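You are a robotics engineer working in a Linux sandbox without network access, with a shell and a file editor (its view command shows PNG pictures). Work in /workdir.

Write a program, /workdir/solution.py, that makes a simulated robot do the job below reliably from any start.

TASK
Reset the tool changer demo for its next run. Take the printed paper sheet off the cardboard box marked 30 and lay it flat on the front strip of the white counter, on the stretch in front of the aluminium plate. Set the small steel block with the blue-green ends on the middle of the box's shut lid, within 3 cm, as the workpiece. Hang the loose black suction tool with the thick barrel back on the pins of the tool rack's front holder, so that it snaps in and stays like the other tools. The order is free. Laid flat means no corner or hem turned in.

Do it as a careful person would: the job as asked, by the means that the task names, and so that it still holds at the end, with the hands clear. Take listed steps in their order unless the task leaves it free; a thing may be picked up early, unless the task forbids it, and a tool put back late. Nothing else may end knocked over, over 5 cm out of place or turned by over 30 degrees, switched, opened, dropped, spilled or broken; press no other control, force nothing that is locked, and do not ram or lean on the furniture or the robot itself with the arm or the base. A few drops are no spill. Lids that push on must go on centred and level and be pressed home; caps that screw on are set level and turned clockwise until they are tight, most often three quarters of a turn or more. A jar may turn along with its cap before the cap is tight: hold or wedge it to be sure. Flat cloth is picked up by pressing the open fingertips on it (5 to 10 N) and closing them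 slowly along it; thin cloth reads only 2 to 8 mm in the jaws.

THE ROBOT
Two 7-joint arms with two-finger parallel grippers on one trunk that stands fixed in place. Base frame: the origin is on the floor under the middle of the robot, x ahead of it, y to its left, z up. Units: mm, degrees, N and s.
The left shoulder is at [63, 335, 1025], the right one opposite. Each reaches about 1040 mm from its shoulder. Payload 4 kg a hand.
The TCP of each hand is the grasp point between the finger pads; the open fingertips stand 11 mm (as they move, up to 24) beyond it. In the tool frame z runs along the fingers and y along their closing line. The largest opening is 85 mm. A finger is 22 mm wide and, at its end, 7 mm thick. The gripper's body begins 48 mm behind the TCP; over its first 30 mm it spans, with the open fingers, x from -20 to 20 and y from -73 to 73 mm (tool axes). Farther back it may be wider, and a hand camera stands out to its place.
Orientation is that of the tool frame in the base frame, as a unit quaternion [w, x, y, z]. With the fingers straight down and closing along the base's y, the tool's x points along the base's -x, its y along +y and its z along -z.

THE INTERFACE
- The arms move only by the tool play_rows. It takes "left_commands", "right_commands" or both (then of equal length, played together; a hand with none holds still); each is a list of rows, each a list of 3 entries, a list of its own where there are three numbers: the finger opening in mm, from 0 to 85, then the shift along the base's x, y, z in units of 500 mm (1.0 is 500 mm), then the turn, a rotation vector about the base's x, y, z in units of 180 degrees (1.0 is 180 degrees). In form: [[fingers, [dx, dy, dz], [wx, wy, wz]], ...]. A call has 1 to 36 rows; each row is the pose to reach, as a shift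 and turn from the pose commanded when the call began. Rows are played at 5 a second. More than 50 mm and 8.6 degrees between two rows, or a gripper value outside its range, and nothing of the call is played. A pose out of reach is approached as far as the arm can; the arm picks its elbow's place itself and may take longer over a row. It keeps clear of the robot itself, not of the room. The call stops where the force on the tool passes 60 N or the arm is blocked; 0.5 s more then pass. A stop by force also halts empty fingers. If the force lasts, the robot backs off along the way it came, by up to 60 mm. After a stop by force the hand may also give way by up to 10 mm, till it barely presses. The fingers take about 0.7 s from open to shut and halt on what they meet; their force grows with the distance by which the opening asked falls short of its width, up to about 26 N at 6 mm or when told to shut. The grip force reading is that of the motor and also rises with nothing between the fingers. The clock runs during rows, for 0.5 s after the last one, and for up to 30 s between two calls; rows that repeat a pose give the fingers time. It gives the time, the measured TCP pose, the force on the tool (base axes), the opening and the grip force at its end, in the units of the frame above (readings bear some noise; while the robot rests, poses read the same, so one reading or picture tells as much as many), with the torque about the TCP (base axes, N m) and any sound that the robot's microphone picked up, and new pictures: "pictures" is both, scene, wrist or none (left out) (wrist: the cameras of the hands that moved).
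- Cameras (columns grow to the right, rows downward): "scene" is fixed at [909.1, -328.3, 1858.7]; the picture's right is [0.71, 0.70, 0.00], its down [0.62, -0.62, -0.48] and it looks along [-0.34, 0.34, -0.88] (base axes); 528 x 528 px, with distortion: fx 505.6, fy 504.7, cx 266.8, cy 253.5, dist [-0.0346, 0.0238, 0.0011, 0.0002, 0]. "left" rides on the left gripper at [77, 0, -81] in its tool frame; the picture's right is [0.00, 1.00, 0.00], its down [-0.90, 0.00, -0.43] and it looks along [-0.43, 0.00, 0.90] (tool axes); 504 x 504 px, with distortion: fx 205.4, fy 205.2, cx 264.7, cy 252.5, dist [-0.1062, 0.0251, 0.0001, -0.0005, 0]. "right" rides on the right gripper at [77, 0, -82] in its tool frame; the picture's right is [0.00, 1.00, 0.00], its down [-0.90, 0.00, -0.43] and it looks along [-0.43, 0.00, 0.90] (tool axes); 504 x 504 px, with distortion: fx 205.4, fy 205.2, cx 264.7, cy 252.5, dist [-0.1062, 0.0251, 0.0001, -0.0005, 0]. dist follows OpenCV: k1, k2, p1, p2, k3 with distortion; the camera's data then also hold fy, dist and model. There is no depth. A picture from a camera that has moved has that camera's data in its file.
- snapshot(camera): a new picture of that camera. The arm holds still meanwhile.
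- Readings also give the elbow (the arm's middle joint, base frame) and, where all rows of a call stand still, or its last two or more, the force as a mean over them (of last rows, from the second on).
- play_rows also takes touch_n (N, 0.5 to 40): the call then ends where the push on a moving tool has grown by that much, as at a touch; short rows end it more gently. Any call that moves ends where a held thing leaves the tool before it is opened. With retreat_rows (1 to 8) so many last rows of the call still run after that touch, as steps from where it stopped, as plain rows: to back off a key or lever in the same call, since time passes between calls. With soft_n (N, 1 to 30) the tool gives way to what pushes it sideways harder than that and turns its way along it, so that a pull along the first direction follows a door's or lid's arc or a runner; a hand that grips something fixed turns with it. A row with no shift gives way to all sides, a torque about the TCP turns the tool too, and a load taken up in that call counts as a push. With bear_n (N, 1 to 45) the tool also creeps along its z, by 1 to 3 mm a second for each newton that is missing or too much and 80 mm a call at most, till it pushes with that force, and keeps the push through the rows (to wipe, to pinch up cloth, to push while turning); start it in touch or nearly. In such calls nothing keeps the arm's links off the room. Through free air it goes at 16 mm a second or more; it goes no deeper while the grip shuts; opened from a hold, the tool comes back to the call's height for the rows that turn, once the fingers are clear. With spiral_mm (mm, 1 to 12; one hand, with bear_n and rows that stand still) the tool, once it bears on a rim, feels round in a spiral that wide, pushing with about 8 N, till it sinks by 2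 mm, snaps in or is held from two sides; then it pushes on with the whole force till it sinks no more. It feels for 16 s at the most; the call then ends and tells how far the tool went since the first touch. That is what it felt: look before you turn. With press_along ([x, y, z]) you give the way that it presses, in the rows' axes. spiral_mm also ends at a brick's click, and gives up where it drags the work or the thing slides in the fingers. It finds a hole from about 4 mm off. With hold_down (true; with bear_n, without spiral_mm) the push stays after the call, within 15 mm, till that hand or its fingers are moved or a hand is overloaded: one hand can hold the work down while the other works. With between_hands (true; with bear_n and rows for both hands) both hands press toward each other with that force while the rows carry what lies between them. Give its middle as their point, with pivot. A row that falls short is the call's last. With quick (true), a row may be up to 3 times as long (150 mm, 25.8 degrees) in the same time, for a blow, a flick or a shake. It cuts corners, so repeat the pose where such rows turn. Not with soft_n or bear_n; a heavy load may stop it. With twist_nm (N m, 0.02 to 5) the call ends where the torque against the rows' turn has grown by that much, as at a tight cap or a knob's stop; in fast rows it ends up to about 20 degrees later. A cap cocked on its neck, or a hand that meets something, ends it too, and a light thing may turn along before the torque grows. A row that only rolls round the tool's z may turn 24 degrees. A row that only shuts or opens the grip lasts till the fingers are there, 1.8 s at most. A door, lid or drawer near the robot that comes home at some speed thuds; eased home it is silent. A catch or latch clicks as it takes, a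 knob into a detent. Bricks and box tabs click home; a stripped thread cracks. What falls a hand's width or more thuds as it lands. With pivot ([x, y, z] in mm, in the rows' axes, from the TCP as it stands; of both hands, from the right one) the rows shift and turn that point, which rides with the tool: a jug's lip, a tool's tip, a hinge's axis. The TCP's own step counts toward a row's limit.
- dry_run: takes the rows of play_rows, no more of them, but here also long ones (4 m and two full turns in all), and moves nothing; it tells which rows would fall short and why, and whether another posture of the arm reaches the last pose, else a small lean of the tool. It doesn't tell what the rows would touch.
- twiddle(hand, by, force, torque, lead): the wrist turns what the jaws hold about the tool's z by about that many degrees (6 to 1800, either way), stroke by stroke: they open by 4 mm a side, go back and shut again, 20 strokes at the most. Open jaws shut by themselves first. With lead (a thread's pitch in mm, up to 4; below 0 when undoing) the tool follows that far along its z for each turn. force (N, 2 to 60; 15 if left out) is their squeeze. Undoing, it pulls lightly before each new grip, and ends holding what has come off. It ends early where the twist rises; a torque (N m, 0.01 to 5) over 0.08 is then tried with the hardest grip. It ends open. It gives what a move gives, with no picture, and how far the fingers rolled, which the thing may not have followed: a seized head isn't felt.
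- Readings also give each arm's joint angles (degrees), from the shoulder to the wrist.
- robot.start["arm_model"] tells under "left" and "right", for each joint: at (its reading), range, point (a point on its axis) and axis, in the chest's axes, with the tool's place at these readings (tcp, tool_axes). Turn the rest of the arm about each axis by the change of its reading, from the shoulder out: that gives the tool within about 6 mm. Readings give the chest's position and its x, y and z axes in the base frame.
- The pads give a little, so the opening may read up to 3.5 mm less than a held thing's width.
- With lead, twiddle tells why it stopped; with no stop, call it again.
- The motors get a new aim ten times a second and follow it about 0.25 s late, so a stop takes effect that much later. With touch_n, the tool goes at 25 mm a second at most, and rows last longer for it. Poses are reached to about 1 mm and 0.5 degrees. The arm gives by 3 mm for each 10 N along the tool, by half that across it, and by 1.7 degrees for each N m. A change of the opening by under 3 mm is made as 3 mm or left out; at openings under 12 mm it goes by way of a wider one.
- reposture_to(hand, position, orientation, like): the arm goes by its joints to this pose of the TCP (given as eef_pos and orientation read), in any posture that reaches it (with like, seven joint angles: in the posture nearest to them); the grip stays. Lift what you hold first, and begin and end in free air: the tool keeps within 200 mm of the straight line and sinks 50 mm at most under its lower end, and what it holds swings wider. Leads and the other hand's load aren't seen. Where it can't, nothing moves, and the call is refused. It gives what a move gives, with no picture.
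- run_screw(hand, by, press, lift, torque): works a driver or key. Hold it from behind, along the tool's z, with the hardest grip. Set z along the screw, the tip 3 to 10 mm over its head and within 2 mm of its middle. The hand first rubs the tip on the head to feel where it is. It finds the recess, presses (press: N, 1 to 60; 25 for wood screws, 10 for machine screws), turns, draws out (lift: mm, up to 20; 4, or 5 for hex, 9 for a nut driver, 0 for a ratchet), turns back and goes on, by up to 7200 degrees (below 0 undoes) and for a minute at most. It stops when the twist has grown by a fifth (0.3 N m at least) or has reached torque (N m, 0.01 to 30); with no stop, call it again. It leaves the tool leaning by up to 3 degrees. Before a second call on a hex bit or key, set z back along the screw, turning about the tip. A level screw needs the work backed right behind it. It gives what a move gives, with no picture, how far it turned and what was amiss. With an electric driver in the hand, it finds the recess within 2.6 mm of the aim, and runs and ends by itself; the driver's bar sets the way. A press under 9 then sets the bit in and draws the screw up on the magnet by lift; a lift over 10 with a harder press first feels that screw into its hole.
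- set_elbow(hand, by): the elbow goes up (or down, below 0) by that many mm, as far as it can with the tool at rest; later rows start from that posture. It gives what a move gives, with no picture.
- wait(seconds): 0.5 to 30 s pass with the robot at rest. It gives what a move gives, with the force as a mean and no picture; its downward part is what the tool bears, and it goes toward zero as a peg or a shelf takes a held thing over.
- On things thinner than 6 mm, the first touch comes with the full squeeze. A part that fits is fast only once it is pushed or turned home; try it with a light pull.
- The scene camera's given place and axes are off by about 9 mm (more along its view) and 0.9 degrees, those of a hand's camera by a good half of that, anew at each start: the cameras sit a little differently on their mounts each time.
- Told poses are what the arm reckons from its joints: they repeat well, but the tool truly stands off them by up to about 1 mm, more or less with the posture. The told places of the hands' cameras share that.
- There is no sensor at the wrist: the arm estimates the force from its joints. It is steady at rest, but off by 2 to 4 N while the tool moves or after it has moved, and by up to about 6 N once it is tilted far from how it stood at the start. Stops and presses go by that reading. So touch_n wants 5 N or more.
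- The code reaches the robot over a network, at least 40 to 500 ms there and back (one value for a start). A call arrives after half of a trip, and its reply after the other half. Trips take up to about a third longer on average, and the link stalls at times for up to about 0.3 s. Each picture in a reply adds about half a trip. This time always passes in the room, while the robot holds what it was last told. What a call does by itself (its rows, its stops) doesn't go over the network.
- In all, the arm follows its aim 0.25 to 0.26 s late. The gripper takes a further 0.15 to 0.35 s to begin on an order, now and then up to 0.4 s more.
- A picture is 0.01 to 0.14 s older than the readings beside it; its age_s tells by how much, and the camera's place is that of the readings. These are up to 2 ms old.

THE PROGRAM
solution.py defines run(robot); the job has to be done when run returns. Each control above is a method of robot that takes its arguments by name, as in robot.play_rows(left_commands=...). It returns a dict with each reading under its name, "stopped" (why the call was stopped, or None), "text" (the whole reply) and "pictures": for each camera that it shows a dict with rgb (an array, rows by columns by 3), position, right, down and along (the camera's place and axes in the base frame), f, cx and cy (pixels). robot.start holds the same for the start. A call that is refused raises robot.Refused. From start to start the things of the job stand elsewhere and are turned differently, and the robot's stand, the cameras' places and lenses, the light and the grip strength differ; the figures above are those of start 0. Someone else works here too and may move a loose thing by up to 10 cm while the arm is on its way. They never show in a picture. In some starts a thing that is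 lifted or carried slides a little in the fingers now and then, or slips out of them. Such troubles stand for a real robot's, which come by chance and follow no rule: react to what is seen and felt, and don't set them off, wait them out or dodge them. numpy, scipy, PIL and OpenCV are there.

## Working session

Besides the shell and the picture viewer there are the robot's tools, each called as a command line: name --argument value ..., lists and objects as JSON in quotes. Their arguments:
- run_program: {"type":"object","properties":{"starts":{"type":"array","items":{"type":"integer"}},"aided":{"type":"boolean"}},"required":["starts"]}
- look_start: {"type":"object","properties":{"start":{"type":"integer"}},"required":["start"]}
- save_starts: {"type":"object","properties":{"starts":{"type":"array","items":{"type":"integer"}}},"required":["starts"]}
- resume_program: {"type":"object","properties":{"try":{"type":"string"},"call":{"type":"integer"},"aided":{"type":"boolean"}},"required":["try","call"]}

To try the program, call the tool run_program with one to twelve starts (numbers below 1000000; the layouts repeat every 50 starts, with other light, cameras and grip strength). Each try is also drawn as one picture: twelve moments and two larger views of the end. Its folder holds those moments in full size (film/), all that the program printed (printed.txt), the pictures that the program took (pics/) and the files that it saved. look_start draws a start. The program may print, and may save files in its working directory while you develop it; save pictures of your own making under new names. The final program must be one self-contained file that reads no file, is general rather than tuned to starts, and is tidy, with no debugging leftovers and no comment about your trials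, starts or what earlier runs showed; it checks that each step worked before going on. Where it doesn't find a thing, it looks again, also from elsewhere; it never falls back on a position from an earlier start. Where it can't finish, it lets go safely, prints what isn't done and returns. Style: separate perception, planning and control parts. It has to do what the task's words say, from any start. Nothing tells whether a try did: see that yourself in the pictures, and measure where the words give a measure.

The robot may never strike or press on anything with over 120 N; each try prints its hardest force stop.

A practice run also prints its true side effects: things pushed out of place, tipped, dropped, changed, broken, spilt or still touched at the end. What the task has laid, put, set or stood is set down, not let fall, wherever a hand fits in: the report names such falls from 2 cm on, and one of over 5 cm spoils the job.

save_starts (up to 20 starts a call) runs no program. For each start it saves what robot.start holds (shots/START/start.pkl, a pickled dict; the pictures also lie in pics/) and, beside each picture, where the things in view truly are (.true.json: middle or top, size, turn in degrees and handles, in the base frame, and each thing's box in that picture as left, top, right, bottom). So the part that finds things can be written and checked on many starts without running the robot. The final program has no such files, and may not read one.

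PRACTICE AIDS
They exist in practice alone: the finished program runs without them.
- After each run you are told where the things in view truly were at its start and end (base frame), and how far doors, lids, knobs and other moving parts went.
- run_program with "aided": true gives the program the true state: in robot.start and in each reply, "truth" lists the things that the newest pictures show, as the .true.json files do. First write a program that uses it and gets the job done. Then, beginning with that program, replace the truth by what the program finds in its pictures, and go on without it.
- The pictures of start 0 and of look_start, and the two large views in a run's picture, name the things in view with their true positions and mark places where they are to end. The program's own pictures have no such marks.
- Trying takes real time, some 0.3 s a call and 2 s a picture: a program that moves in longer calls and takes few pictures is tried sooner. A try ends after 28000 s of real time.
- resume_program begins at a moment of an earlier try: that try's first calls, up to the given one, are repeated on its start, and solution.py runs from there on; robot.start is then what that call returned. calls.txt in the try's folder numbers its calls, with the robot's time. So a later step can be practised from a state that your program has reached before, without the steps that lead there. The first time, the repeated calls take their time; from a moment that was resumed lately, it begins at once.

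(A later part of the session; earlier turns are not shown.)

```bash
cd /workdir && cat src/a_geometry.py src/b_perception.py
```

```text
"""Reset the tool changer demo.

The sheet goes from the box onto the counter, the steel block onto the box's lid and the
suction tool onto the rack's front holder. Lengths are in mm and angles in degrees. A pose is
a 4 x 4 matrix in the base frame; a grasp is the hand's pose in the frame of the thing held.
"""
from collections import Counter, namedtuple
from contextlib import suppress
from itertools import islice, product

import cv2
import numpy as np
from numpy.linalg import inv, norm
from scipy.ndimage import gaussian_filter1d
from scipy.optimize import least_squares
from scipy.spatial.transform import Rotation

# ======================================================================================
# Geometry
# ======================================================================================


def shift(x=0.0, y=0.0, z=0.0):
    pose = np.eye(4)
    pose[:3, 3] = x, y, z
    return pose


def turn(x=0.0, y=0.0, z=0.0):
    """Turn by a rotation vector."""
    pose = np.eye(4)
    pose[:3, :3] = cv2.Rodrigues(np.radians([x, y, z], dtype=float))[0]
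    return pose


def spot(pose):
    return pose[:3, 3]


def attitude(pose):
    return shift(*-spot(pose)) @ pose


def turn_vector(pose):
    return Rotation.from_matrix(pose[:3, :3]).as_rotvec(degrees=True)


def heading(vector):
    return np.degrees(np.arctan2(vector[1], vector[0]))


def placed(pose, points):
    return np.asarray(points, float) @ pose[:3, :3].T + spot(pose)


def apart(first, second):
    """Distance and angle between two poses."""
    between = inv(first) @ second
    return norm(spot(between)), norm(turn_vector(between))


def agree(first, second, distance, angle):
    gap, twist = apart(first, second)
    return gap <= distance and twist <= angle


def lattice(xs, ys, zs):
    return np.array(list(product(*map(np.atleast_1d, (xs, ys, zs)))), float)


# ======================================================================================
# The things' shapes
# ======================================================================================
# sheet: origin in its middle, x toward the title.
# box:   origin in the middle of the lid, x away from the side marked 30.
# block: origin in the middle of its foot, x through the blue-green ends.
# tool:  origin on its axis between the pin holes, y toward the head's end face, holes facing -z.
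# rack:  origin where the front holder takes the tool's origin, x along the rack to the back.
# edge:  origin on the counter's front edge, x onto the counter.

COUNTER_HEIGHT = 850.0
LID_HEIGHT = COUNTER_HEIGHT + 68.0
SEAT_HEIGHT = COUNTER_HEIGHT + 200.6
SEAT_TILT = turn(x=45)
SHEET_HALF = np.array([53.5, 82.5])
BOX_HALF = np.array([55.5, 84.0])
BLOCK_LENGTH, BLOCK_WIDTH, BLOCK_HEIGHT = 48.0, 47.0, 19.0
TOOL_RADIUS = 24.0
TOOL_MIDDLE = shift(y=-35)
END_FACE = 7.5
PROBE_TIP = (74.5, -68.8, 0.6)  # of the next tool on the rack, from the front holder's tilted seat
STRIP_DEPTH = 250.0
PLATE_SPAN = (23.0, 313.0)  # along the counter, leftward from the rack's origin
FULLY_OPEN = 85.0


def is_on_lid(pose):
    return pose[2, 3] > LID_HEIGHT - 5


def roll_of(tool):
    """How far a lying tool is rolled from having its holes straight down."""
    return heading((tool[2, 2], -tool[2, 0]))


def finger_reach(opening):
    """How far the fingertips stand beyond the TCP; they swing on parallel links."""
    return np.sqrt(57.15 ** 2 - (opening / 2 - 4.9) ** 2) - 32.5


# ======================================================================================
# Perception
# ======================================================================================
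# A thing's look is a list of contrasts: pairs of points on it, of which the first shows more
# of a cue (dark, teal, ...) than the second. Its pose is the one that bears out most of them.
# The search starts at blobs of the look's cue and size, which mark the point called its anchor;
# height is that of the thing's origin, and threshold the least score that counts as seen.

Contrast = namedtuple("Contrast", "cue more less weight")
Look = namedtuple("Look", "contrasts height cue anchor size threshold")


def contrast(cue, points, offsets, weight=1.0):
    """Each of the points against its neighbours at each of the offsets."""
    points = np.reshape(points, (-1, 3))
    more = np.concatenate([points for _ in offsets])
    return Contrast(cue, more, np.concatenate([points + offset for offset in offsets]), weight)


def border(cue, points, outward, gaps, weight=1.0):
    """An edge through the points, across which the cue falls in the outward direction."""
    steps = [np.multiply(outward, gap) for gap in gaps]
    return Contrast(cue, np.concatenate([points - step for step in steps]),
                    np.concatenate([points + step for step in steps]), weight)


def both_ways(*offsets):
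    return [np.multiply(offset, sign) for offset in offsets for sign in (1, -1)]


def outline(cue, xs, ys, z, gaps, weight=1.0, count=4):
    """The four edges of a level rectangle."""
    along_x, along_y = (np.linspace(*span, count + 2)[1:-1] for span in (xs, ys))
    points = np.concatenate([lattice(x, along_y, z) for x in xs] + [lattice(along_x, y, z) for y in ys])
    return border(cue, points, np.repeat(both_ways((-1, 0, 0), (0, -1, 0)), count, axis=0), gaps, weight)


def circle(radius, y, angles):
    """Points round the tool's axis, at angles from its z."""
    angles = np.radians(angles)
    return np.column_stack([radius * np.sin(angles), np.full(len(angles), y), radius * np.cos(angles)])


def moved(pose, contrasts):
    return [c._replace(more=placed(pose, c.more), less=placed(pose, c.less)) for c in contrasts]


def sheet_look():
    """The print: the green block in the drawing, three numbered dots, the title and the steps' text."""
    return Look([
        outline("ink", (-22.5, 1), (29.5, 45.5), 0, (1.5, 4)),
        contrast("green", lattice((-18, -11, -4), (34, 41), 0), [(0, -42, 0)], 0.5),
        contrast("ink", lattice((-16, 2.5, 20.5), (-22.5, -17.5), 0), both_ways((7, 0, 0)) + [(0, 9, 0)]),
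        contrast("ink", lattice(42.5, np.linspace(-21, 71, 12), 0), both_ways((6, 0, 0))),
        contrast("ink", lattice((-19, -13, -0.5, 5, 17.5, 23), (-34, -46, -58), 0), [(0, 38, 0)], 0.3),
    ], COUNTER_HEIGHT, "green", (-11, 37.5, 0), 8, 0.55)


def box_look():
    """The dark green lid."""
    across, along = np.linspace(-0.9, 0.9, 8) * BOX_HALF[:, None]
    half = [border("pine", lattice(BOX_HALF[0], along, 0), (1, 0, 0), (2, 6, 14)),
            border("pine", lattice(across, BOX_HALF[1], 0), (0, 1, 0), (2, 6, 14))]
    return Look(half + moved(turn(z=180), half), LID_HEIGHT, "pine", (0, 0, 0), 30, 0.4)


def block_look():
    end = lattice(21, (-10, -3, 3, 10), 17.5)
    one_end = [
        contrast("teal", end, [(-12, 0, 0), (22, 0, -12)]),
        contrast("teal", end, [np.sign(end) * (0, 22, 0)], 0.5),
        outline("teal", (17.5, 24.3), (-15, 15), 18, (2, 3.3), 0.5),
        Contrast("bare", lattice((-24, -8, 8, 24), 44, 5), end, 0.5),
        Contrast("bare", lattice(46, (-30, -10, 10, 30), 5), end, 0.5),
    ]
    return Look(one_end + moved(turn(z=180), one_end), COUNTER_HEIGHT, "teal", (21, 0, 15), 6, 0.56)


def block_on_lid_look():
    """On the dark green lid the block shows as a gap in the green, with two blue ends."""
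    across = (-15, -5, 5, 15)
    ends, sides = lattice((-21, 21), (-10, -3, 3, 10), 17.5), lattice(across, (-23.5, 23.5), 19)
    return Look([
        Contrast("pine", lattice((-38, 38), across, 14), lattice((-12, 12), across, 19), 1),
        border("pine", sides, np.sign(sides) * (0, -1, 0), (3, 8, 14)),
        contrast("blue", ends, [np.sign(ends) * (14, 0, 0), np.sign(ends) * (4, 22, 0)]),
        contrast("teal", ends, [np.sign(ends) * (-12, 0, 0)]),
    ], LID_HEIGHT, "blue", (0, 0, 19), 14, 0.45)


def block_on_end_look():
    """The upper end of a block that has landed on end, with x across its thin side and the origin under its top."""
    end, beyond = lattice((-4, 4), (8, 12), BLOCK_HEIGHT), [(0, 12, 0), (0, 24, 0)]
    half = [border("teal", lattice(8.5, (-12, -8, 8, 12), BLOCK_HEIGHT), (1, 0, 0), (3, 5)),
            contrast("teal", end, beyond), contrast("blue", end, beyond)]
    height = COUNTER_HEIGHT + BLOCK_LENGTH - BLOCK_HEIGHT
    return Look(half + moved(turn(z=180), half), height, "teal", (0, 0, BLOCK_HEIGHT), 9, 0.58)


def tool_look():
    flank = lattice(24, (-64, -56, -48, -40, -6, -1, 4), 0)
    return Look([
        border("black", flank, (1, 0, 0), (4, 9, 16)),
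        border("black", flank * (-1, 1, 1), (-1, 0, 0), (4, 9, 16)),
        border("black", lattice((-19, -12, 12, 19), END_FACE, 0), (0, 1, 0), (3, 8, 14)),
        border("black", lattice((-14, -8, 8, 14), -76, 0), (0, -1, 0), (8, 16)),
        contrast("light", circle(23.3, -12.8, np.linspace(-45, 45, 7)), both_ways((0, 6, 0), (0, 12, 0)), 1.5),
    ], COUNTER_HEIGHT + TOOL_RADIUS, "black", (0, -40, 0), 20, 0.5)


def rack_look():
    """The touch probe on the second holder: its black head, black stem and red tip."""
    around = placed(inv(SEAT_TILT), [(np.cos(a), np.sin(a), 0) for a in np.radians(range(60, 301, 30))])
    probe = [
        contrast("red", PROBE_TIP, both_ways((9, 0, 0), (0, 6, -6))),
        border("black", (75, -2, 0) + 27 * around, around, (12, 20)),
        contrast("black", lattice(75, (-44, -39, -34), (-4, 0, 4)), both_ways((0, 0, 16)) + [(0, -18, 0)]),
    ]
    return Look(moved(SEAT_TILT, probe), SEAT_HEIGHT, "red", placed(SEAT_TILT, PROBE_TIP), 3, 0.56)


def holder_contrasts():
    """The empty front holder from close by: pins and screws, with the probe's tip for the heading."""
    pins = lattice((-13, 13), 0, np.linspace(-19, -9, 6))
    screws = [(-20.3, 3.7, -44.8), (20.3, 3.7, -44.8), (-30, -2.3, -32.8), (-30, -2.3, -58.8)]
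    return moved(SEAT_TILT, [
        border("dark", pins + (1.9, 0, 0), (1, 0, 0), (0.7, 1.6), 0.6),
        border("dark", pins - (1.9, 0, 0), (-1, 0, 0), (0.7, 1.6), 0.6),
        border("dark", lattice((-14, -12, 12, 14), 0, -6.8), (0, 0, 1), (1, 3), 0.4),
        contrast("dark", screws[:2], both_ways((2.2, 0, 0), (0, 0, 2.6), (6, 0, 0))),
        contrast("dark", screws[2:], both_ways((2, 0, 0), (0, 0, 5)), 0.5),
        contrast("red", PROBE_TIP, both_ways((4, 0, 0), (0, 3, -3)), 0.5),
    ])


def head_contrasts(gaps):
    """The round parts of the tool's head, seen from the side of z."""
    angles = np.arange(0, 360, 15)
    crown = np.linspace(-60, 60, 9)
    return [
        border("black", circle(22.1, END_FACE, angles), circle(1, 0, angles), gaps, 3),
        contrast("light", circle(22.7, END_FACE - 0.4, crown), [(0, 0, -4), (0, -4, 0)], 0.5),
        contrast("light", circle(23.3, -12.8, crown), both_ways((0, 5, 0)), 0.5),
    ]


def end_face_contrasts():
    """The gold contacts, studs and socket, which tell how the tool is rolled."""
    contacts = lattice((-4.95, -1.65, 1.65, 4.95), END_FACE, (11.3, 14.3, 17.3))
    studs = circle(10, END_FACE, (-160, -103, -51, 51, 103, 160))
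    return [
        contrast("gold", contacts, [placed(turn(y=angle), contacts) - contacts for angle in (-60, 60)]),
        contrast("glint", contacts, both_ways((1.65, 0, 0), (0, 0, 1.5))),
        contrast("glint", studs, both_ways((1.6, 0, 0), (0, 0, 1.6)), 0.5),
        *moved(turn(x=-90), [outline("black", (-6.2, 6.2), (-6.2, 6.2), END_FACE, (0.8,), 0.7)]),
    ]


def gripper_edges(eye):
    """Points on the fully open gripper's outline, and the way off it across the line of sight."""
    edges = np.array([
        [10.2, -47.6, 8.6, 10.2, -43.0, 8.5], [3.1, -42.6, 10.5, -8.3, -42.6, 10.3],
        [-10.7, -42.6, 3.1, -10.7, -42.6, -22.9], [17.0, -29.5, -49.4, 17.0, -21.0, -59.3],
        [17.1, -28.1, -69.4, 17.1, -37.3, -58.6], [12.1, -71.5, -60.9, 12.1, -73.4, -45.9],
        [10.45, -13.2, -48.85, 10.45, -8.3, -48.85], [7.1, -56.1, -24.6, 7.1, -56.0, -9.4],
        [-11.8, -61.6, -44.6, -11.8, -58.5, -68.3],
    ]).reshape(-1, 2, 3)
    edges = np.concatenate([edges, edges[:, ::-1] * (1, -1, 1)])
    points = np.concatenate([np.linspace(first, last, 8) for first, last in edges])
    outward = np.cross(np.repeat(edges[:, 1] - edges[:, 0], 8, axis=0), points - eye)
    return points, outward * (norm(points - eye, axis=1) / norm(outward, axis=1))[:, None]


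LOOKS = {"sheet": sheet_look(), "sheet on lid": sheet_look()._replace(height=LID_HEIGHT), "box": box_look(),
         "block": block_look(), "block on lid": block_on_lid_look(), "block on end": block_on_end_look(),
         "tool": tool_look(), "rack": rack_look()}


class View:
    """A hand camera's picture, reduced to cues that can be read at points in space."""

    def __init__(self, picture, camera, hand=None, opening=FULLY_OPEN):
        self.picture = picture
        self.camera = camera
        rgb = cv2.GaussianBlur(picture["rgb"].astype(np.float32), (0, 0), 0.6)
        bright = rgb.sum(axis=2)
        red, green, blue = np.moveaxis(rgb / np.median(rgb[bright >= np.percentile(bright, 80)], axis=0), 2, 0)
        grey = (red + green + blue) / 3
        paper = cv2.morphologyEx(grey, cv2.MORPH_CLOSE, np.ones((41, 41)))
        self.cues = {
            "light": 2.5 * grey,
            "glint": 2 * np.log(grey + 0.1),
            "dark": -3 * np.log(grey + 0.3),
            "ink": 0.7 * np.log((paper - grey) / (paper + 0.3) + 0.02),
            "black": -np.log(np.minimum(grey, 1) + 0.1),
            "bare": 1.5 * np.clip(5 * (grey - 0.55), 0, 1) * np.clip(3 - 20 * np.abs(red - blue), 0, 1),
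            "teal": 6 * np.maximum(np.minimum(green, blue) - red, 0) / (grey + 0.2),
            "green": 10 * (green - 0.6 * red - 0.4 * blue) / (grey + 0.2),
            "pine": 10 * np.maximum(green - np.maximum(red, blue), 0) / (grey + 0.2),
            "blue": 6 * (blue - green) / (grey + 0.2),
            "red": 3 * np.maximum(red - np.maximum(green, blue), 0) / (grey + 0.2),
            "gold": 4 * (red - blue) / (grey + 0.2),
        }
        if hand is not None:
            hidden = self._behind_gripper(inv(hand) @ camera, opening)
            for cue in self.cues.values():
                cue[hidden] = np.nan

    def _behind_gripper(self, mount, opening):
        rows, columns = self.picture["rgb"].shape[:2]
        reach, side = finger_reach(opening), opening / 2
        half = [(0, 0, -35), (-11, side - 4, -28), (-11, side - 2, reach), (13, side - 2, reach),
                (13, side + 14, reach), (16, side + 30, reach - 36), (16, side + 38, -70)]
        corners = self._pixels(placed(inv(mount), np.concatenate([np.multiply(half, (1, -1, 1))[::-1], half])))
        below = [(columns, corners[-1, 1]), (columns, rows), (0, rows), (0, corners[0, 1])]
        polygon = np.concatenate([corners, below]).astype(np.int32)
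        return cv2.fillPoly(np.zeros((rows, columns), np.uint8), [polygon], 1) > 0

    def _pixels(self, points):
        """Pixels of points that are given in the camera's frame."""
        lens = self.picture
        k1, k2, p1, p2, k3 = map(float, lens["dist"])
        depth = np.maximum(points[..., 2], 1)
        x, y = np.clip(points[..., 0] / depth, -3, 3), np.clip(points[..., 1] / depth, -3, 3)
        r = x * x + y * y
        scale = 1 + r * (k1 + r * (k2 + r * k3)) + 2 * (p1 * y + p2 * x)
        return np.stack([lens["f"] * (x * scale + p2 * r) + lens["cx"] - 0.5,
                         lens["fy"] * (y * scale + p1 * r) + lens["cy"] - 0.5], axis=-1)

    def read(self, cue, poses, points):
        """The cue at each of the points (columns) for each of the poses (rows); NaN where unseen."""
        seen_from = (inv(self.camera) @ poses).astype(np.float32)
        local = points.astype(np.float32) @ seen_from[:, :3, :3].transpose(0, 2, 1) + seen_from[:, None, :3, 3]
        return cv2.remap(self.cues[cue], self._pixels(local).astype(np.float32), None, cv2.INTER_LINEAR,
                         borderValue=np.nan)


def mean_of_seen(readings):
    return np.nansum(readings, axis=0) / np.maximum(np.isfinite(readings).sum(axis=0), 1)


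def score(views, contrasts, poses):
    """How well the views bear out all the contrasts at each of the poses, from 0 to 1."""
    poses = np.reshape(poses, (-1, 4, 4))
    total = 0
    for cue, more, less, weight in contrasts:
        readings = np.array([view.read(cue, poses, np.concatenate([more, less])) for view in views])
        found = mean_of_seen(np.tanh(np.subtract(*np.split(readings, 2, axis=2)))).mean(axis=1)
        total += weight * np.log((found + np.hypot(found, 0.1)) / 2)
    return np.exp(total / sum(c.weight for c in contrasts))


def refine(views, contrasts, pose, spread, rounds=12, samples=150):
    """The best pose near the given one, and its score, by the cross-entropy method.

    spread is the doubt in the pose's own x, y, z and about these axes; zero keeps one fixed.
    """
    random = np.random.default_rng(0)
    mean, root = np.zeros(6), np.diag(np.array(spread, float))
    for _ in range(rounds):
        steps = mean + random.standard_normal((samples, len(root))) @ root
        changes = np.tile(np.eye(4), (samples, 1, 1))
        changes[:, :3, :3] = Rotation.from_rotvec(steps[:, 3:], degrees=True).as_matrix()
        changes[:, :3, 3] = steps[:, :3]
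        best = steps[np.argsort(-score(views, contrasts, pose @ changes))[:samples // 10]]
        root, mean = (best - mean) / np.sqrt(len(best)), best.mean(axis=0)
    pose = pose @ shift(*mean[:3]) @ turn(*mean[3:])
    return pose, score(views, contrasts, pose)[0]


def best_of(fits):
    return max(fits, key=lambda fit: fit[1])


def find(views, look):
    """The pose of a thing that stands level anywhere within reach, or None."""
    cell = 3
    xs, ys = np.arange(280, 1060, cell), np.arange(-700, 600, cell)
    anchor = np.array(look.anchor)
    lines = np.array([shift(x=x, z=look.height + anchor[2]) for x in xs])
    plan = mean_of_seen([view.read(look.cue, lines, lattice(0, ys, 0)) for view in views])
    blobs = cv2.GaussianBlur(plan, (0, 0), look.size / cell) - cv2.GaussianBlur(plan, (0, 0), 2 * look.size / cell)
    peaks = np.argwhere(blobs == cv2.dilate(blobs, np.ones((7, 7))))
    peaks = peaks[np.argsort(-blobs[tuple(peaks.T)])[:60]]
    jitter = np.random.default_rng(0).normal(0, look.size / 3, (360, 2))
    turns = np.array([shift(*offset) @ turn(z=angle) @ shift(*-anchor) for angle, offset in enumerate(jitter)])
    guesses = []
    for row, column in peaks:
        poses = lines[row] @ shift(y=ys[column]) @ turns
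        guesses.append(best_of(zip(poses, score(views, look.contrasts, poses))))
    guesses.sort(key=lambda guess: -guess[1])
    spread = (look.size / 2, look.size / 2, 0, 0, 0, 5)
    pose, quality = best_of(refine(views, look.contrasts, guess, spread) for guess, _ in guesses[:6])
    LOG(quality)  #DEV
    return pose if quality > look.threshold else None


def still_there(view, name, pose):
    """Whether a close view shows the thing where it is thought to be, with the look that goes with its height."""
    look = min((LOOKS[key] for key in LOOKS if key.startswith(name)), key=lambda look: abs(look.height - pose[2, 3]))
    level = pose @ turn(y=-roll_of(pose))
    seen, quality = refine([view], look.contrasts, level, (2, 2, 0, 0, 0, 2))
    NOTE('there', name, quality, *apart(seen, level))  #DEV
    return quality > look.threshold - 0.16 and agree(seen, level, 9, 15)


def is_overturned(view, block):
    """Whether the block lies on its back, so that its channel shows as a dark furrow from end to end."""
    furrows = []
    for x in (-21, 0, 21):
        section = view.read("glint", block[None], lattice((x - 1, x, x + 1), range(-13, 14), 18))
        profile = gaussian_filter1d(section.reshape(3, -1).mean(axis=0), 1)
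        rim = np.minimum(np.maximum.accumulate(profile), np.maximum.accumulate(profile[::-1])[::-1])
        furrows.append(np.max(rim - profile))
    LOG(np.median(furrows))  #DEV
    return sum(depth > 0.2 for depth in furrows) >= 2


def find_box_under(view, sheet):
    """The box's pose from the strip of lid that shows behind the sheet, or None where none shows."""
    side = lattice(BOX_HALF[0] - np.array([4, 8, 12, 16]), BOX_HALF[1], 0)
    contrasts = [LOOKS["box"].contrasts[0], border("pine", side, (0, 1, 0), (2, 6, 14)),
                 border("pine", side * (1, -1, 1), (0, -1, 0), (2, 6, 14))]
    seeds = np.array([shift(*spot(sheet)) @ turn(z=angle) @ shift(x, y)
                      for angle, x, y in lattice(range(-30, 31, 5), range(0, 70, 5), range(-70, 71, 7))])
    pose, quality = refine([view], contrasts, seeds[score([view], contrasts, seeds).argmax()], (3, 3, 0, 0, 0, 2))
    LOG(quality)  #DEV
    return pose if quality > 0.4 else None


def find_holder(views, rough):
    """The rack's exact pose from close views of its front holder, or None."""
    tip = shift(*LOOKS["rack"].anchor)
    seeds = np.array([rough @ tip @ turn(z=angle) @ inv(tip) @ shift(x, y)
                      for angle, x, y in lattice(range(-24, 25), (-4, -2, 0, 2, 4), (-2, 0, 2))])
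    contrasts = holder_contrasts()
    spread = (1.5, 1.5, 1.5 if len(views) > 1 else 0, 0, 0, 1)
    seeds = seeds[np.argsort(-score(views, contrasts, seeds))[:4]]
    pose, quality = best_of(refine(views, contrasts, seed, spread) for seed in seeds)
    LOG(quality)  #DEV
    return pose if quality > 0.25 else None


def find_head(view, rough):
    """The tool's exact pose, roll included, from a close view of its end face, or None."""
    eye = placed(inv(rough), spot(view.camera))
    facing = rough @ turn(y=heading(eye[[2, 0]]))
    wide, narrow, face = head_contrasts((1, 2, 4)), head_contrasts((0.7, 1.4)), end_face_contrasts()
    fits = []
    for doubt in (2, 5, 9):
        pose, _ = refine([view], wide, facing, np.multiply(doubt, (1, 1, 1, 1.5, 0, 1)), samples=600)
        pose, _ = refine([view], narrow, pose, (1, 1, 1, 2, 0, 2))
        rolls = np.array([turn(y=angle) for angle in range(0, 360, 2)])
        roll = rolls[score([view], face, pose @ rolls).argmax()]
        fits.append(refine([view], moved(inv(roll), narrow) + face, pose @ roll, (0.5, 0.5, 0.5, 1, 4, 1), 20, 300))
    pose, quality = best_of(fits)
    LOG(quality)  #DEV
    return pose if quality > 0.35 else None


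def find_counter_edge(view):
    """The counter's front edge, where the white top gives way to the floor in a view from above it, or None."""
    lines = [lattice(0, np.linspace(low, low + 120, 15), 0) for low in (-180, -60, 60)]
    contrasts = [border("bare", line, (-1, 0, 0), (3, 10, 30, 60)) for line in lines]
    eye_x, eye_y, _ = spot(view.camera)
    poses = np.array([shift(x, eye_y, COUNTER_HEIGHT) @ turn(z=angle)
                      for x, angle in product(np.arange(250, eye_x, 5), range(-15, 16, 3))])
    pose, quality = refine([view], contrasts, poses[score([view], contrasts, poses).argmax()], (4, 0, 0, 0, 0, 2))
    NOTE('edge', quality, VEC(pose))  #DEV
    return pose if quality > 0.45 else None


def told_camera(picture):
    camera = shift(*picture["position"])
    camera[:3, :3] = Rotation.from_matrix(np.column_stack([picture[k] for k in ("right", "down", "along")])).as_matrix()
    return camera


def true_mount(pictures, told_mount):
    """Where a camera truly sits on its hand, from where it sees the fully open gripper."""
    views = [View(picture, told_mount) for picture in pictures]
    eye, focal = spot(told_mount), pictures[0]["f"]
    across, along = range(-20, 21, 2), range(-33, 34, 3)
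    poses = np.array([shift(*offset) for offset in placed(attitude(told_mount), lattice(across, across, along))])
    silhouette = [border("black", *gripper_edges(eye), (2.5 / focal, 6 / focal))]
    rough, quality = refine(views, silhouette, poses[score(views, silhouette, poses).argmax()], (1, 1, 1, 0, 0, 0))
    LOG(quality)  #DEV

    def outline_at(fit):
        gripper = rough @ shift(*fit[:3]) @ turn(*fit[3:6])
        points, outward = gripper_edges(placed(inv(gripper), eye))
        return placed(gripper, points), placed(attitude(gripper), outward) / focal

    def misfit(fit, edges, weights):
        """Pixels between outline and edges; the last unknown is how far blur fattens the gripper."""
        points, outward = outline_at(fit)
        across = np.sum((edges - points) * outward, axis=1) / np.sum(outward * outward, axis=1)
        return np.append(weights * (across - fit[6]), 0.5 * fit[3:])

    fit = np.zeros(7)
    for reach in (4, 2.5, 2):
        points, outward = outline_at(fit)
        scans = points[:, None] + np.arange(-reach, reach, 0.1)[:, None] * outward[:, None]
        light = mean_of_seen([view.read("light", np.eye(4)[None], np.concatenate(scans)) for view in views])
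        slopes = gaussian_filter1d(light.reshape(len(points), -1), 4, order=1, mode="nearest")
        edges = scans[np.arange(len(points)), slopes.argmax(axis=1)]
        weights = np.clip(40 * slopes.max(axis=1) - 0.3, 0, 1)
        fit = least_squares(misfit, fit, loss="cauchy", f_scale=0.25, args=(edges, weights)).x
    LOG(fit[6])  #DEV
    return inv(rough @ shift(*fit[:3]) @ turn(*fit[3:6])) @ told_mount
```

```bash
cd /workdir && cat src/c_planning.py src/d_control.py; cat dev/aid.py dev/t16.py dev/vm.py
```

```text
# ======================================================================================
# Planning
# ======================================================================================

Transfer = namedtuple("Transfer", "cost side grasp goal")

APPROACH = shift(z=-60)  # from a grasp back to where the hand waits and looks
HOVER = shift(z=15)  # from where a thing rests up to where it is carried
FREE_HEIGHT = COUNTER_HEIGHT + 300  # above everything on the counter
FARTHEST_ACROSS = 400  # how far past the robot's middle a hand is sent to look
REST_POSTURE = (0, -15, 0, 105, 0, 65, 0)  # joint angles with the elbow up and the wrist untwisted
OPENINGS = {"block": 66.0, "tool": 64.0}
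BOUNDS = {  # boxes round each thing, as lowest and highest corners in its own frame
    "block": [((-25, -24, 0), (25, 24, 19))],
    "tool": [((-24, -78, -24), (24, 8, 24))],
    "box": [((-56, -84, -68), (56, 84, 0))],
    "rack": [((-40, 3, -200), (280, 75, 6)), ((50, -55, -55), (280, 25, 25)),  # frame and tools
             ((-140, 375, -200), (300, 800, -175)), ((60, 360, -200), (300, 800, 60)),  # a laptop on either side
             ((-140, -800, -200), (300, -370, -175)), ((40, -800, -200), (300, -350, 60))],
}


def leaning(lean):
    """A hand with its camera toward x, whose fingers lean from straight down toward x."""
    return turn(y=-lean) @ turn(x=180)


def block_grasp(lean):
    """Across the block, with the fingertips just clear of the surface below."""
    sine, cosine = np.sin(np.radians(lean)), np.cos(np.radians(lean))
    return shift(-11 * sine, 0, 3 + finger_reach(BLOCK_WIDTH) * cosine + 11 * abs(sine)) @ leaning(lean)


def tool_grasp(along, roll, pitch, depth, camera_side=1):
    """Across the tool at y = along, with the fingertips depth beyond its axis."""
    return (shift(y=along) @ turn(y=roll) @ turn(z=90 * camera_side) @ leaning(pitch)
            @ shift(z=depth - finger_reach(2 * TOOL_RADIUS)))


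# By the head, so that the push goes along the pins, and rolled away from the next tool on the rack.
HANGING_GRASP = tool_grasp(-8, -25, 0, 9)


def sheet_pinch(slope, opening):
    """A hand that closes from above and below, with its lower fingertip's outer edge at the origin."""
    return leaning(90 - slope) @ turn(z=90) @ shift(0, -opening / 2 - 7, -finger_reach(opening))


def fingertip_press(lean, opening):
    """A leaning hand whose fingertips rest on the origin."""
    return leaning(lean) @ shift(8, 0, -finger_reach(opening))


def distance_to(points, things):
    """Each point's distance from the nearest of the given things."""
    distance = np.full(len(points), np.inf)
    for name, pose in things.items():
        local = placed(inv(pose), points)
        for low, high in BOUNDS[name]:
            distance = np.minimum(distance, norm(local - np.clip(local, low, high), axis=1))
    return distance


def room_round(points, things):
    return np.minimum(points[:, 2] - COUNTER_HEIGHT, distance_to(points, things))


def clearance(hand, opening, things):
    """Least room between the hand, taken as a set of balls, and the counter or the given things."""
    side, reach = opening / 2, finger_reach(opening)
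    balls = [(lattice((-11, 11), (-side - 7, side + 7), reach), 0),
             (lattice(0, (-side - 16, side + 16), reach - 42), 14),
             (lattice(0, (-side / 3 - 44, side / 3 + 44), -62), 16),
             (lattice(0, 0, -85), 39), (lattice(0, 0, range(-130, -320, -45)), 48), (lattice(77, 0, -98), 26)]
    centres = placed(hand, np.concatenate([points for points, _ in balls]))
    radii = np.concatenate([np.full(len(points), radius) for points, radius in balls])
    return (room_round(centres, things) - radii).min()


class Reach:
    """What one arm can reach with its elbow up, and the ways there."""

    def __init__(self, start, side):
        model = start["arm_model"][side]
        shoulder, elbow, wrist = np.array(model["point"])[[1, 3, 5]]
        self.upper_arm, self.forearm, self.hand = norm(np.diff([shoulder, elbow, wrist, model["tcp"]], axis=0), axis=1)
        self.shoulder = start["chest position"] + shoulder @ np.array(start["chest axes"])
        self.outward = np.sign(self.shoulder[1])
        self.home = shift(400, 380 * self.outward, FREE_HEIGHT) @ leaning(25)

    def bearing(self, point):
        return heading(point - self.shoulder)

    def split(self, pose):
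        """The hand's twist about the vertical, from facing away from the shoulder, and its tilt."""
        upright = turn(z=-self.bearing(spot(pose))) @ attitude(pose) @ turn(x=180)
        twist = heading((upright[0, 0] + upright[1, 1], upright[1, 0] - upright[0, 1]))
        return np.append(twist, turn_vector(turn(z=-twist) @ upright))

    def slack(self, pose):
        """Roughly how many degrees the arm's joints stay off their limits."""
        line = spot(pose) - self.hand * pose[:3, 2] - self.shoulder
        span = norm(line)
        cosine = (span ** 2 + self.forearm ** 2 - self.upper_arm ** 2) / (2 * span * self.forearm)
        dip = np.degrees(np.arccos(np.clip(cosine, -1, 1)) - np.arcsin(line[2] / span))
        forearm = (turn(z=heading(line)) @ turn(y=dip))[:3, 0]
        bend = np.degrees(np.arccos(np.clip(forearm @ pose[:3, 2], -1, 1)))
        return min((self.upper_arm + self.forearm - 5 - span) / 2, (span - 270) / 4, 113 - bend,
                   150 - abs(self.split(pose)[0]))

    def sweep(self, start, goal, step=35):
        """Poses along the straight line that turn the hand the way round that its wrist allows."""
        first, last = self.split(start), self.split(goal)
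        swing = abs(self.bearing(spot(goal)) - self.bearing(spot(start)))
        count = 1 + int(max(apart(start, goal)[0] / step, (norm(last - first) + 1.5 * swing) / 7))
        return [shift(*point) @ turn(z=self.bearing(point) + angles[0]) @ turn(*angles[1:]) @ turn(x=180)
                for point, angles in zip(np.linspace(spot(start), spot(goal), count + 1)[1:],
                                         np.linspace(first, last, count + 1)[1:])]

    def routes(self, start, goal, opening, things):
        """Free ways from start to goal, the direct one first."""
        least_room = min(12, clearance(start, opening, things) - 1, clearance(goal, opening, things) - 1)
        least_slack = min(0, self.slack(start) - 2, self.slack(goal) - 2)
        detours = [np.eye(4), shift(-25, 0, 45), shift(-70, 0, 20), shift(-70, 0, 100), shift(-170, 0, 140)]
        for first, second in sorted(product(range(len(detours)), repeat=2), key=sum):
            stops = [start, detours[first] @ start, detours[second] @ goal, goal]
            path = [pose for leg in zip(stops, stops[1:]) for pose in self.sweep(*leg)]
            if all(self.slack(pose) >= least_slack and clearance(pose, opening, things) >= least_room
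                   for pose in path):
                yield path

    def viewpoint(self, mount, target, offsets, things):
        """A hand pose that shows the target from the first of the offsets that allows it, or None."""
        for offset in offsets:
            slant = heading((offset[2], norm(offset[:2])))
            camera = shift(*target + offset) @ turn(z=heading(offset) + 180) @ leaning(slant)
            hands = [camera @ turn(z=roll) @ turn(x=-pitch) @ inv(mount)
                     for roll, pitch in product(range(0, 360, 15), (5, 15, 25))]
            hands = [hand for hand in hands if self.slack(hand) > 3 and clearance(hand, FULLY_OPEN, things) > 15]
            if hands:
                return min(hands, key=self.strain)
        return None

    def strain(self, pose):
        return abs(self.split(pose)[0]) / 5 + max(0, 20 - self.slack(pose))


def arrival(goal):
    """From a goal up to where a thing is carried; over the lid it clears the edge even if it sags in the fingers."""
    return HOVER @ HOVER if is_on_lid(goal) else HOVER


def way_to_level(hand, level, back):
    """Stops that draw the hand back and take it to a height; where it has far to sink, it draws back first."""
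    rise = level - hand[2, 3]
    if rise > -30:
        return [hand, shift(z=rise) @ hand, shift(-back, 0, rise) @ hand]
    return [hand] + [shift(-110 - back / 3, 0, z) @ hand for z in (0, rise)]


def carry_path(reach, name, grasp, start, goal, things):
    """A way for the hand that keeps the held thing low over the counter as long as it can, or None."""
    (low, high), = BOUNDS[name]
    load = placed(inv(grasp), lattice(*np.linspace(low, high, 4).T))

    def margins(pose):
        return [clearance(pose, BLOCK_WIDTH, things), room_round(placed(pose, load), things).min(), reach.slack(pose)]

    least = np.min([(4, 6, 1), margins(start), margins(goal)], axis=0) - 1
    for rise, first_back, last_back in product((0, 40, 70, 100), (0, 70, 150), (0, 70, 150)):
        level = min(start[2, 3], goal[2, 3]) + rise
        stops = way_to_level(start, level, first_back) + way_to_level(goal, level, last_back)[::-1]
        path = [pose for leg in zip(stops, stops[1:]) for pose in reach.sweep(*leg, step=18)]
        if all(np.all(margins(pose) > least) for pose in path):
            return path
    return None


def block_transfers(goals, quarters=range(4)):
    """Ways to take the block to one of the goals, each given as (cost, pose).

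    The hand is turned on the block by one of the quarters: even ones take its steel sides, odd ones its ends.
    """
    return [Transfer(cost + abs(lean) / 2 + quarter % 2 * 20, side,
                     turn(z=90 * quarter) @ block_grasp(lean), goal @ turn(z=-90 * quarter))
            for (cost, goal), side, quarter, lean
            in product(goals, ("left", "right"), quarters, (-20, 0, 15, 25, 35, 45, 55, 63))]


def block_rightings(place):
    """Ways to take an overturned block by its ends and tip it past its side, so that it settles on its foot."""
    return [Transfer(-angle, "left", turn(z=way) @ block_grasp(72),
                     place @ shift(z=24) @ turn(y=angle) @ shift(z=-9.5) @ turn(z=-way))
            for way, angle in product((90, -90), (118, 112, 106, 101, 96))]


def is_hemmed_in(block, things, distance):
    """Whether the block lies on the counter with its middle nearer than that to something else."""
    return not is_on_lid(block) and distance_to([spot(block)], things)[0] < distance


def way_into_open(block, angles, strip, things):
    """Of short shifts at these angles to the block, the one that ends farthest from the things and the edge."""
    ways = np.array([placed(attitude(block) @ turn(z=angle), (35, 0, 0)) for angle in angles])
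    from_edge = placed(inv(strip), spot(block) + ways)[:, 0] + STRIP_DEPTH / 2
    return ways[np.minimum(distance_to(spot(block) + ways, things), from_edge).argmax()]


def tool_transfers(tool, places):
    """Ways to lay the tool down anew, cheapest where it then lies ready for the hanging grasp."""
    rolls = (-35, -20, -10, -5, 0, 5, 10, 20, 35)
    rolled = roll_of(tool)
    options = []
    for pick_roll, pitch, depth, camera_side in product(rolls, (0, -30, 30, -45, 45), (13, 5), (1, -1)):
        grasp = tool_grasp(-52, pick_roll - rolled, pitch, depth, camera_side)
        for place_roll, place, yaw in product(rolls, places, (0, -25, 25, -60, 60, -110, 110)):
            new_roll = (rolled + place_roll - pick_roll + 180) % 360 - 180
            cost = (3 * abs(new_roll - 9) + abs(yaw) - depth - camera_side
                    + (abs(pick_roll) + abs(place_roll) + abs(pitch)) / 5)
            goal = shift(z=TOOL_RADIUS) @ place @ turn(z=yaw) @ inv(TOOL_MIDDLE) @ turn(y=new_roll)
            options += [Transfer(cost, "right", grasp, goal), Transfer(cost + 60, "left", grasp, goal)]
    return options


def workable(reach, hand, opening, things):
    """Whether the hand can go in to this pose and out again."""
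    return all(reach.slack(pose) > 2 and clearance(pose, opening, things) > 1
               for pose in (hand, hand @ shift(z=-25), hand @ APPROACH))


def near_edge(sheet, box):
    """The middle of the sheet's edge toward the box's front, with x pointing into the sheet."""
    edges = [sheet @ turn(z=90 * k) @ shift(x=-SHEET_HALF[k % 2]) for k in range(4)]
    return max(edges, key=lambda edge: edge[:3, 0] @ box[:3, 0])


def sheet_corners(sheet):
    return placed(sheet, lattice((-1, 1), (-1, 1), 0) * (*SHEET_HALF, 0))


# ======================================================================================
# Control
# ======================================================================================


class Setback(Exception):
    """A step did not go as planned; the job looks again and goes on from what it finds."""


class NoWay(Setback):
    """A hand cannot get to a pose, and has not set out for it."""


class Arm:
    """One arm with its gripper and camera. aim is the pose last commanded, pose the one measured."""

    def __init__(self, robot, side):
        self.robot = robot
        self.side = side
        self.reach = Reach(robot.start, side)
        self._take(robot.start)
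        self.aim = self.pose
        self.opening = min(self.width, FULLY_OPEN)
        self.told_mounts = []
        self.mount = None

    def _call(self, control, **arguments):
        try:
            return getattr(self.robot, control)(**arguments)
        except self.robot.Refused as refusal:
            raise Setback(f"{control} was refused: {refusal}") from refusal

    def _take(self, reply):
        w, x, y, z = reply[f"{self.side}_orientation"]
        self.pose = shift(*reply[f"{self.side}_eef_pos"])
        self.pose[:3, :3] = Rotation.from_quat([x, y, z, w]).as_matrix()
        self.width = reply[f"{self.side}_grip_width"]
        self.joints = np.array(reply[f"{self.side}_joint angles"])
        self.text = reply["text"]

    def _arrive(self, goal, reply):
        self._take(reply)
        fell_short = "out of reach" in self.text and not agree(self.pose, goal, 2, 1)
        self.aim = self.pose if reply["stopped"] or fell_short else goal
        if reply["stopped"] or not agree(self.aim, goal, 8, 4):
            raise Setback(reply["stopped"] or "a pose was out of reach")

    def _rows(self, path):
        return {f"{self.side}_commands": [
            [float(self.opening), ((spot(pose) - spot(self.aim)) / 500).tolist(),
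             (turn_vector(pose @ inv(self.aim)) / 180).tolist()] for pose in path]}

    def can_follow(self, path):
        stride = max(3, len(path) // 30 + 1)
        try:
            return "fall short" not in self._call("dry_run", **self._rows(path[::stride] + path[-1:]))["text"]
        except Setback:
            return False

    def follow(self, path):
        path = list(path) + [path[-1]]
        for first in range(0, len(path), 36):
            part = path[first:first + 36]
            self._arrive(part[-1], self._call("play_rows", **self._rows(part)))

    def move(self, goal, step=12):
        self.follow(self.reach.sweep(self.aim, goal, step))

    def travel(self, goal, things, opening=FULLY_OPEN):
        """Take the empty hand to the goal, round the things in the way."""
        def free_way():
            routes = self.reach.routes(self.aim, goal, max(self.width, opening), things)
            return next(filter(self.can_follow, islice(routes, 6)), None)

        path = free_way()
        if path is None:
            self.unwind()
            path = free_way()
        if path is None:
            raise NoWay(f"no free way for the {self.side} hand")
        self.opening = opening
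        self.follow(path)

    def unwind(self):
        """Draw the hand into free air and go home by the joints, which undoes any twist of the arm."""
        x, _, z = spot(self.aim)
        with suppress(Setback):
            self.move(shift(min(0, 450 - x), 0, max(0, FREE_HEIGHT - z)) @ self.aim, step=25)
        if self.pose[2, 3] > FREE_HEIGHT - 60:
            home = self.reach.home
            orientation = np.roll(Rotation.from_matrix(home[:3, :3]).as_quat(), 1)
            with suppress(Setback):
                self._arrive(home, self._call("reposture_to", hand=self.side, position=spot(home).tolist(),
                                              orientation=orientation.tolist(), like=list(REST_POSTURE)))

    def ease_joints(self):
        """Unwind if the shoulder or the upper arm has come round toward its stop."""
        if np.abs(self.joints[[0, 2]]).max() > 125:
            self.unwind()

    def park(self, things):
        if not agree(self.aim, self.reach.home, 5, 5):
            self.travel(self.reach.home, things)
            if np.abs(self.joints - REST_POSTURE).max() > 45:
                self.unwind()

    def settle(self):
        """Hold still till the fingers have come to rest, for fresh readings."""
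        self.follow([self.aim] * 2)

    def set_fingers(self, opening):
        self.opening = opening
        self.settle()

    def ease_open(self, opening):
        """Open in small steps with pauses, so that a round thing is not set rolling."""
        for width in np.arange(self.width - 3, opening, 3.5):
            self.opening = max(width, 0)
            self.follow([self.aim] * 8)
        self.set_fingers(opening)

    def is_holding(self):
        """Whether the fingers are shut on the block or the tool, which are about equally wide."""
        return self.opening == 0 and 41 < self.width < 54

    def lower_to_touch(self, step, farthest, lag):
        """Go down in steps till something holds the hand back by the given lag; tells whether anything did."""
        for _ in range(int(farthest / step)):
            self.move(shift(z=-step) @ self.aim)
            if self.pose[2, 3] - self.aim[2, 3] > lag:
                return True
        return False

    def calibrate(self, shots):
        """Find the camera's mount from pictures, each with its hand pose, taken with fully open fingers."""
        self.told_mounts += [inv(hand) @ told_camera(picture) for picture, hand in shots]
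        self.mount = true_mount([picture for picture, _ in shots], np.mean(self.told_mounts, axis=0))

    def view_of(self, picture, masked=True):
        hand = told_camera(picture) @ inv(np.mean(self.told_mounts, axis=0))
        return View(picture, hand @ self.mount, hand if masked else None, self.width)

    def picture(self):
        return self._call("snapshot", camera=self.side)["pictures"][self.side]

    def look(self, masked=True):
        picture = self.picture()
        self.told_mounts.append(inv(self.pose) @ told_camera(picture))
        return self.view_of(picture, masked)




# ---- development aids
import pickle as _pk, time as _tm
np.set_printoptions(precision=1, suppress=True, linewidth=200)
_S = dict(n=0, q=0, truth={}, calls=0)
_log = open('log.txt', 'w'); _jl = open('joints.txt', 'w')
def VEC(T): return np.r_[spot(T), turn_vector(T)]
def LOG(q): _S['q'] = q; _S.setdefault('qs', []).append(round(float(q), 2))
def NOTE(*a):
    if isinstance(a[0], Transfer): a = ('transfer', a[0].cost, a[0].side, VEC(a[0].grasp @ turn(x=180)), VEC(a[0].goal))
    _log.write('[%d] ' % _S['calls'] + ' '.join('%.2f' % x if isinstance(x, (float, np.floating)) else str(x) for x in a) + '\n'); _log.flush()
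_print = print
def print(*a): _print(*a); NOTE('>>', *a)
def TRUE(name):
    t = _S['truth'].get({'sheet': 'printed paper sheet', 'box': 'box top', 'block': 'small sample block', 'tool': 'suction tool', 'rack': 'front tool holder'}[name])
    return t and (t.get('centre') or t.get('top'), t.get('yaw'), t.get('tilt'))
def CHECK(name, pose):
    qs, _S['qs'] = _S.get('qs'), []
    if pose is None: return NOTE('see', name, None, 'pic', _S['n'] - 1, qs)
    c = placed(pose, {'tool': (0, -35, 0), 'block': (0, 0, 9), 'rack': placed(SEAT_TILT, (0, 4, -36))}.get(name, (0, 0, 0))); t = TRUE(name)
    NOTE('see', name, 'pic', _S['n'] - 1, qs, c, 'yaw', heading(pose[:3, 1]) - 90, *(('roll', roll_of(pose), 'pitch', np.degrees(np.arcsin(pose[2, 1]))) if name == 'tool' else ()), *(('err', c - t[0], t[1:]) if t else ()))
_view_of = Arm.view_of
def _v(self, picture, masked=True):
    v = _view_of(self, picture, masked)
    _pk.dump(dict(picture=picture, camera=v.camera, hand=v.camera @ inv(self.mount) if masked else None, opening=self.width, truth=_S['truth']), open('v%02d.pkl' % _S['n'], 'wb')); _S['n'] += 1
    return v
Arm.view_of = _v
class _Robot:
    def __init__(s, r): s.r = r; s.start = r.start; s.Refused = r.Refused
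    def __getattr__(s, k):
        def f(**a):
            _S['calls'] += 1; o = getattr(s.r, k)(**a)
            if o.get('truth'): _S['truth'] = {t['name']: t for t in o['truth']}
            _S.setdefault('all', {}).update(_S['truth'])
            x = [l for l in o['text'].split('\n') if not l.startswith(('left_', 'right_', 'chest', 'truth', 'clock')) and any(w in l for w in ('heard', 'stop', 'short', 'out of reach', 'left the', 'slid', 'slip'))]
            if x: NOTE(k, ' | '.join(x)[:260])
            F = max([norm(o[h + '_contact_force']) for h in ('left', 'right') if h + '_contact_force' in o] + [0])
            if F > 14: NOTE('force', F)
            if k in ('play_rows', 'reposture_to'):
                h = a.get('hand') or ('left' if 'left_commands' in a else 'right')
                _jl.write('[%d] %s %s %s %s w %s\n' % (_S['calls'], h, np.array(o[h + '_eef_pos']).round(), np.array(o[h + '_joint angles']).round(), np.array(o[h + '_elbow']).round(), o[h + '_grip_width'])); _jl.flush()
            return o
        return f
_run = run
def run(robot):
    _run(_Robot(robot)); NOTE('cpu', _tm.process_time()); A = _S['all']
    if 'suction tool' in A and 'box top' in A:
        H = np.array(A['front tool holder']['centre']); P, B, T = A['printed paper sheet'], A['small sample block'], A['suction tool']
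        NOTE('final', P['centre'] - H + (268, -140, 178), P['top_z'], P['lies_open'], np.subtract(B['centre'], A['box top']['top']), B['tilt'], T['centre'] - H, T['tilt'])
import glob,pickle,sys
src=''.join(open(f).read() for f in sorted(glob.glob('/workdir/src/*.py')))
Q=[]
def LOG(q): Q.append(round(float(q),2))
def NOTE(*a): pass
exec(src)
np.set_printoptions(precision=1,suppress=True)
def V(run,n):
    d=pickle.load(open(f'/workdir/runs/{run}/v{n:02d}.pkl','rb')); return View(d['picture'],d['camera'],d['hand'],d['opening']),d['truth']
if __name__=='__main__':
    print({k:l.threshold for k,l in LOOKS.items()})
    for run,ns in (('036_start35',range(31,46)),('036_start38',(14,15,16,54,57)),('036_start24',(14,16,17,18))):
        for n in ns:
            v,t=V(run,n); p=find([v],LOOKS['block on end']._replace(threshold=0)); b=t.get('small sample block')
            print(run,n,Q[-1],spot(p),round(heading(p[:3,0])),b and b['centre'])
    for n in (43,54,57,60):
        v,t=V('036_start38',n); p=find([v],LOOKS['block']); print(n,is_overturned(v,p),Q[-1],placed(inv(p),spot(v.camera)))
import sys,pickle,numpy as np,cv2
ims=[]
for a in sys.argv[1:]:
    run,ns=a.split(':')
    for n in ns.split(','):
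        d=pickle.load(open(f'/workdir/runs/{run}/v{int(n):02d}.pkl','rb'))
        im=np.ascontiguousarray(d['picture']['rgb'][60:380,105:425,::-1])
        cv2.putText(im,run[-3:]+':'+n,(4,16),0,.55,(0,0,255),2); ims.append(im)
cols=min(5,len(ims))
while len(ims)%cols: ims.append(np.zeros_like(ims[0]))
cv2.imwrite('/tmp/vm.png',np.vstack([np.hstack(ims[i:i+cols]) for i in range(0,len(ims),cols)]))
```

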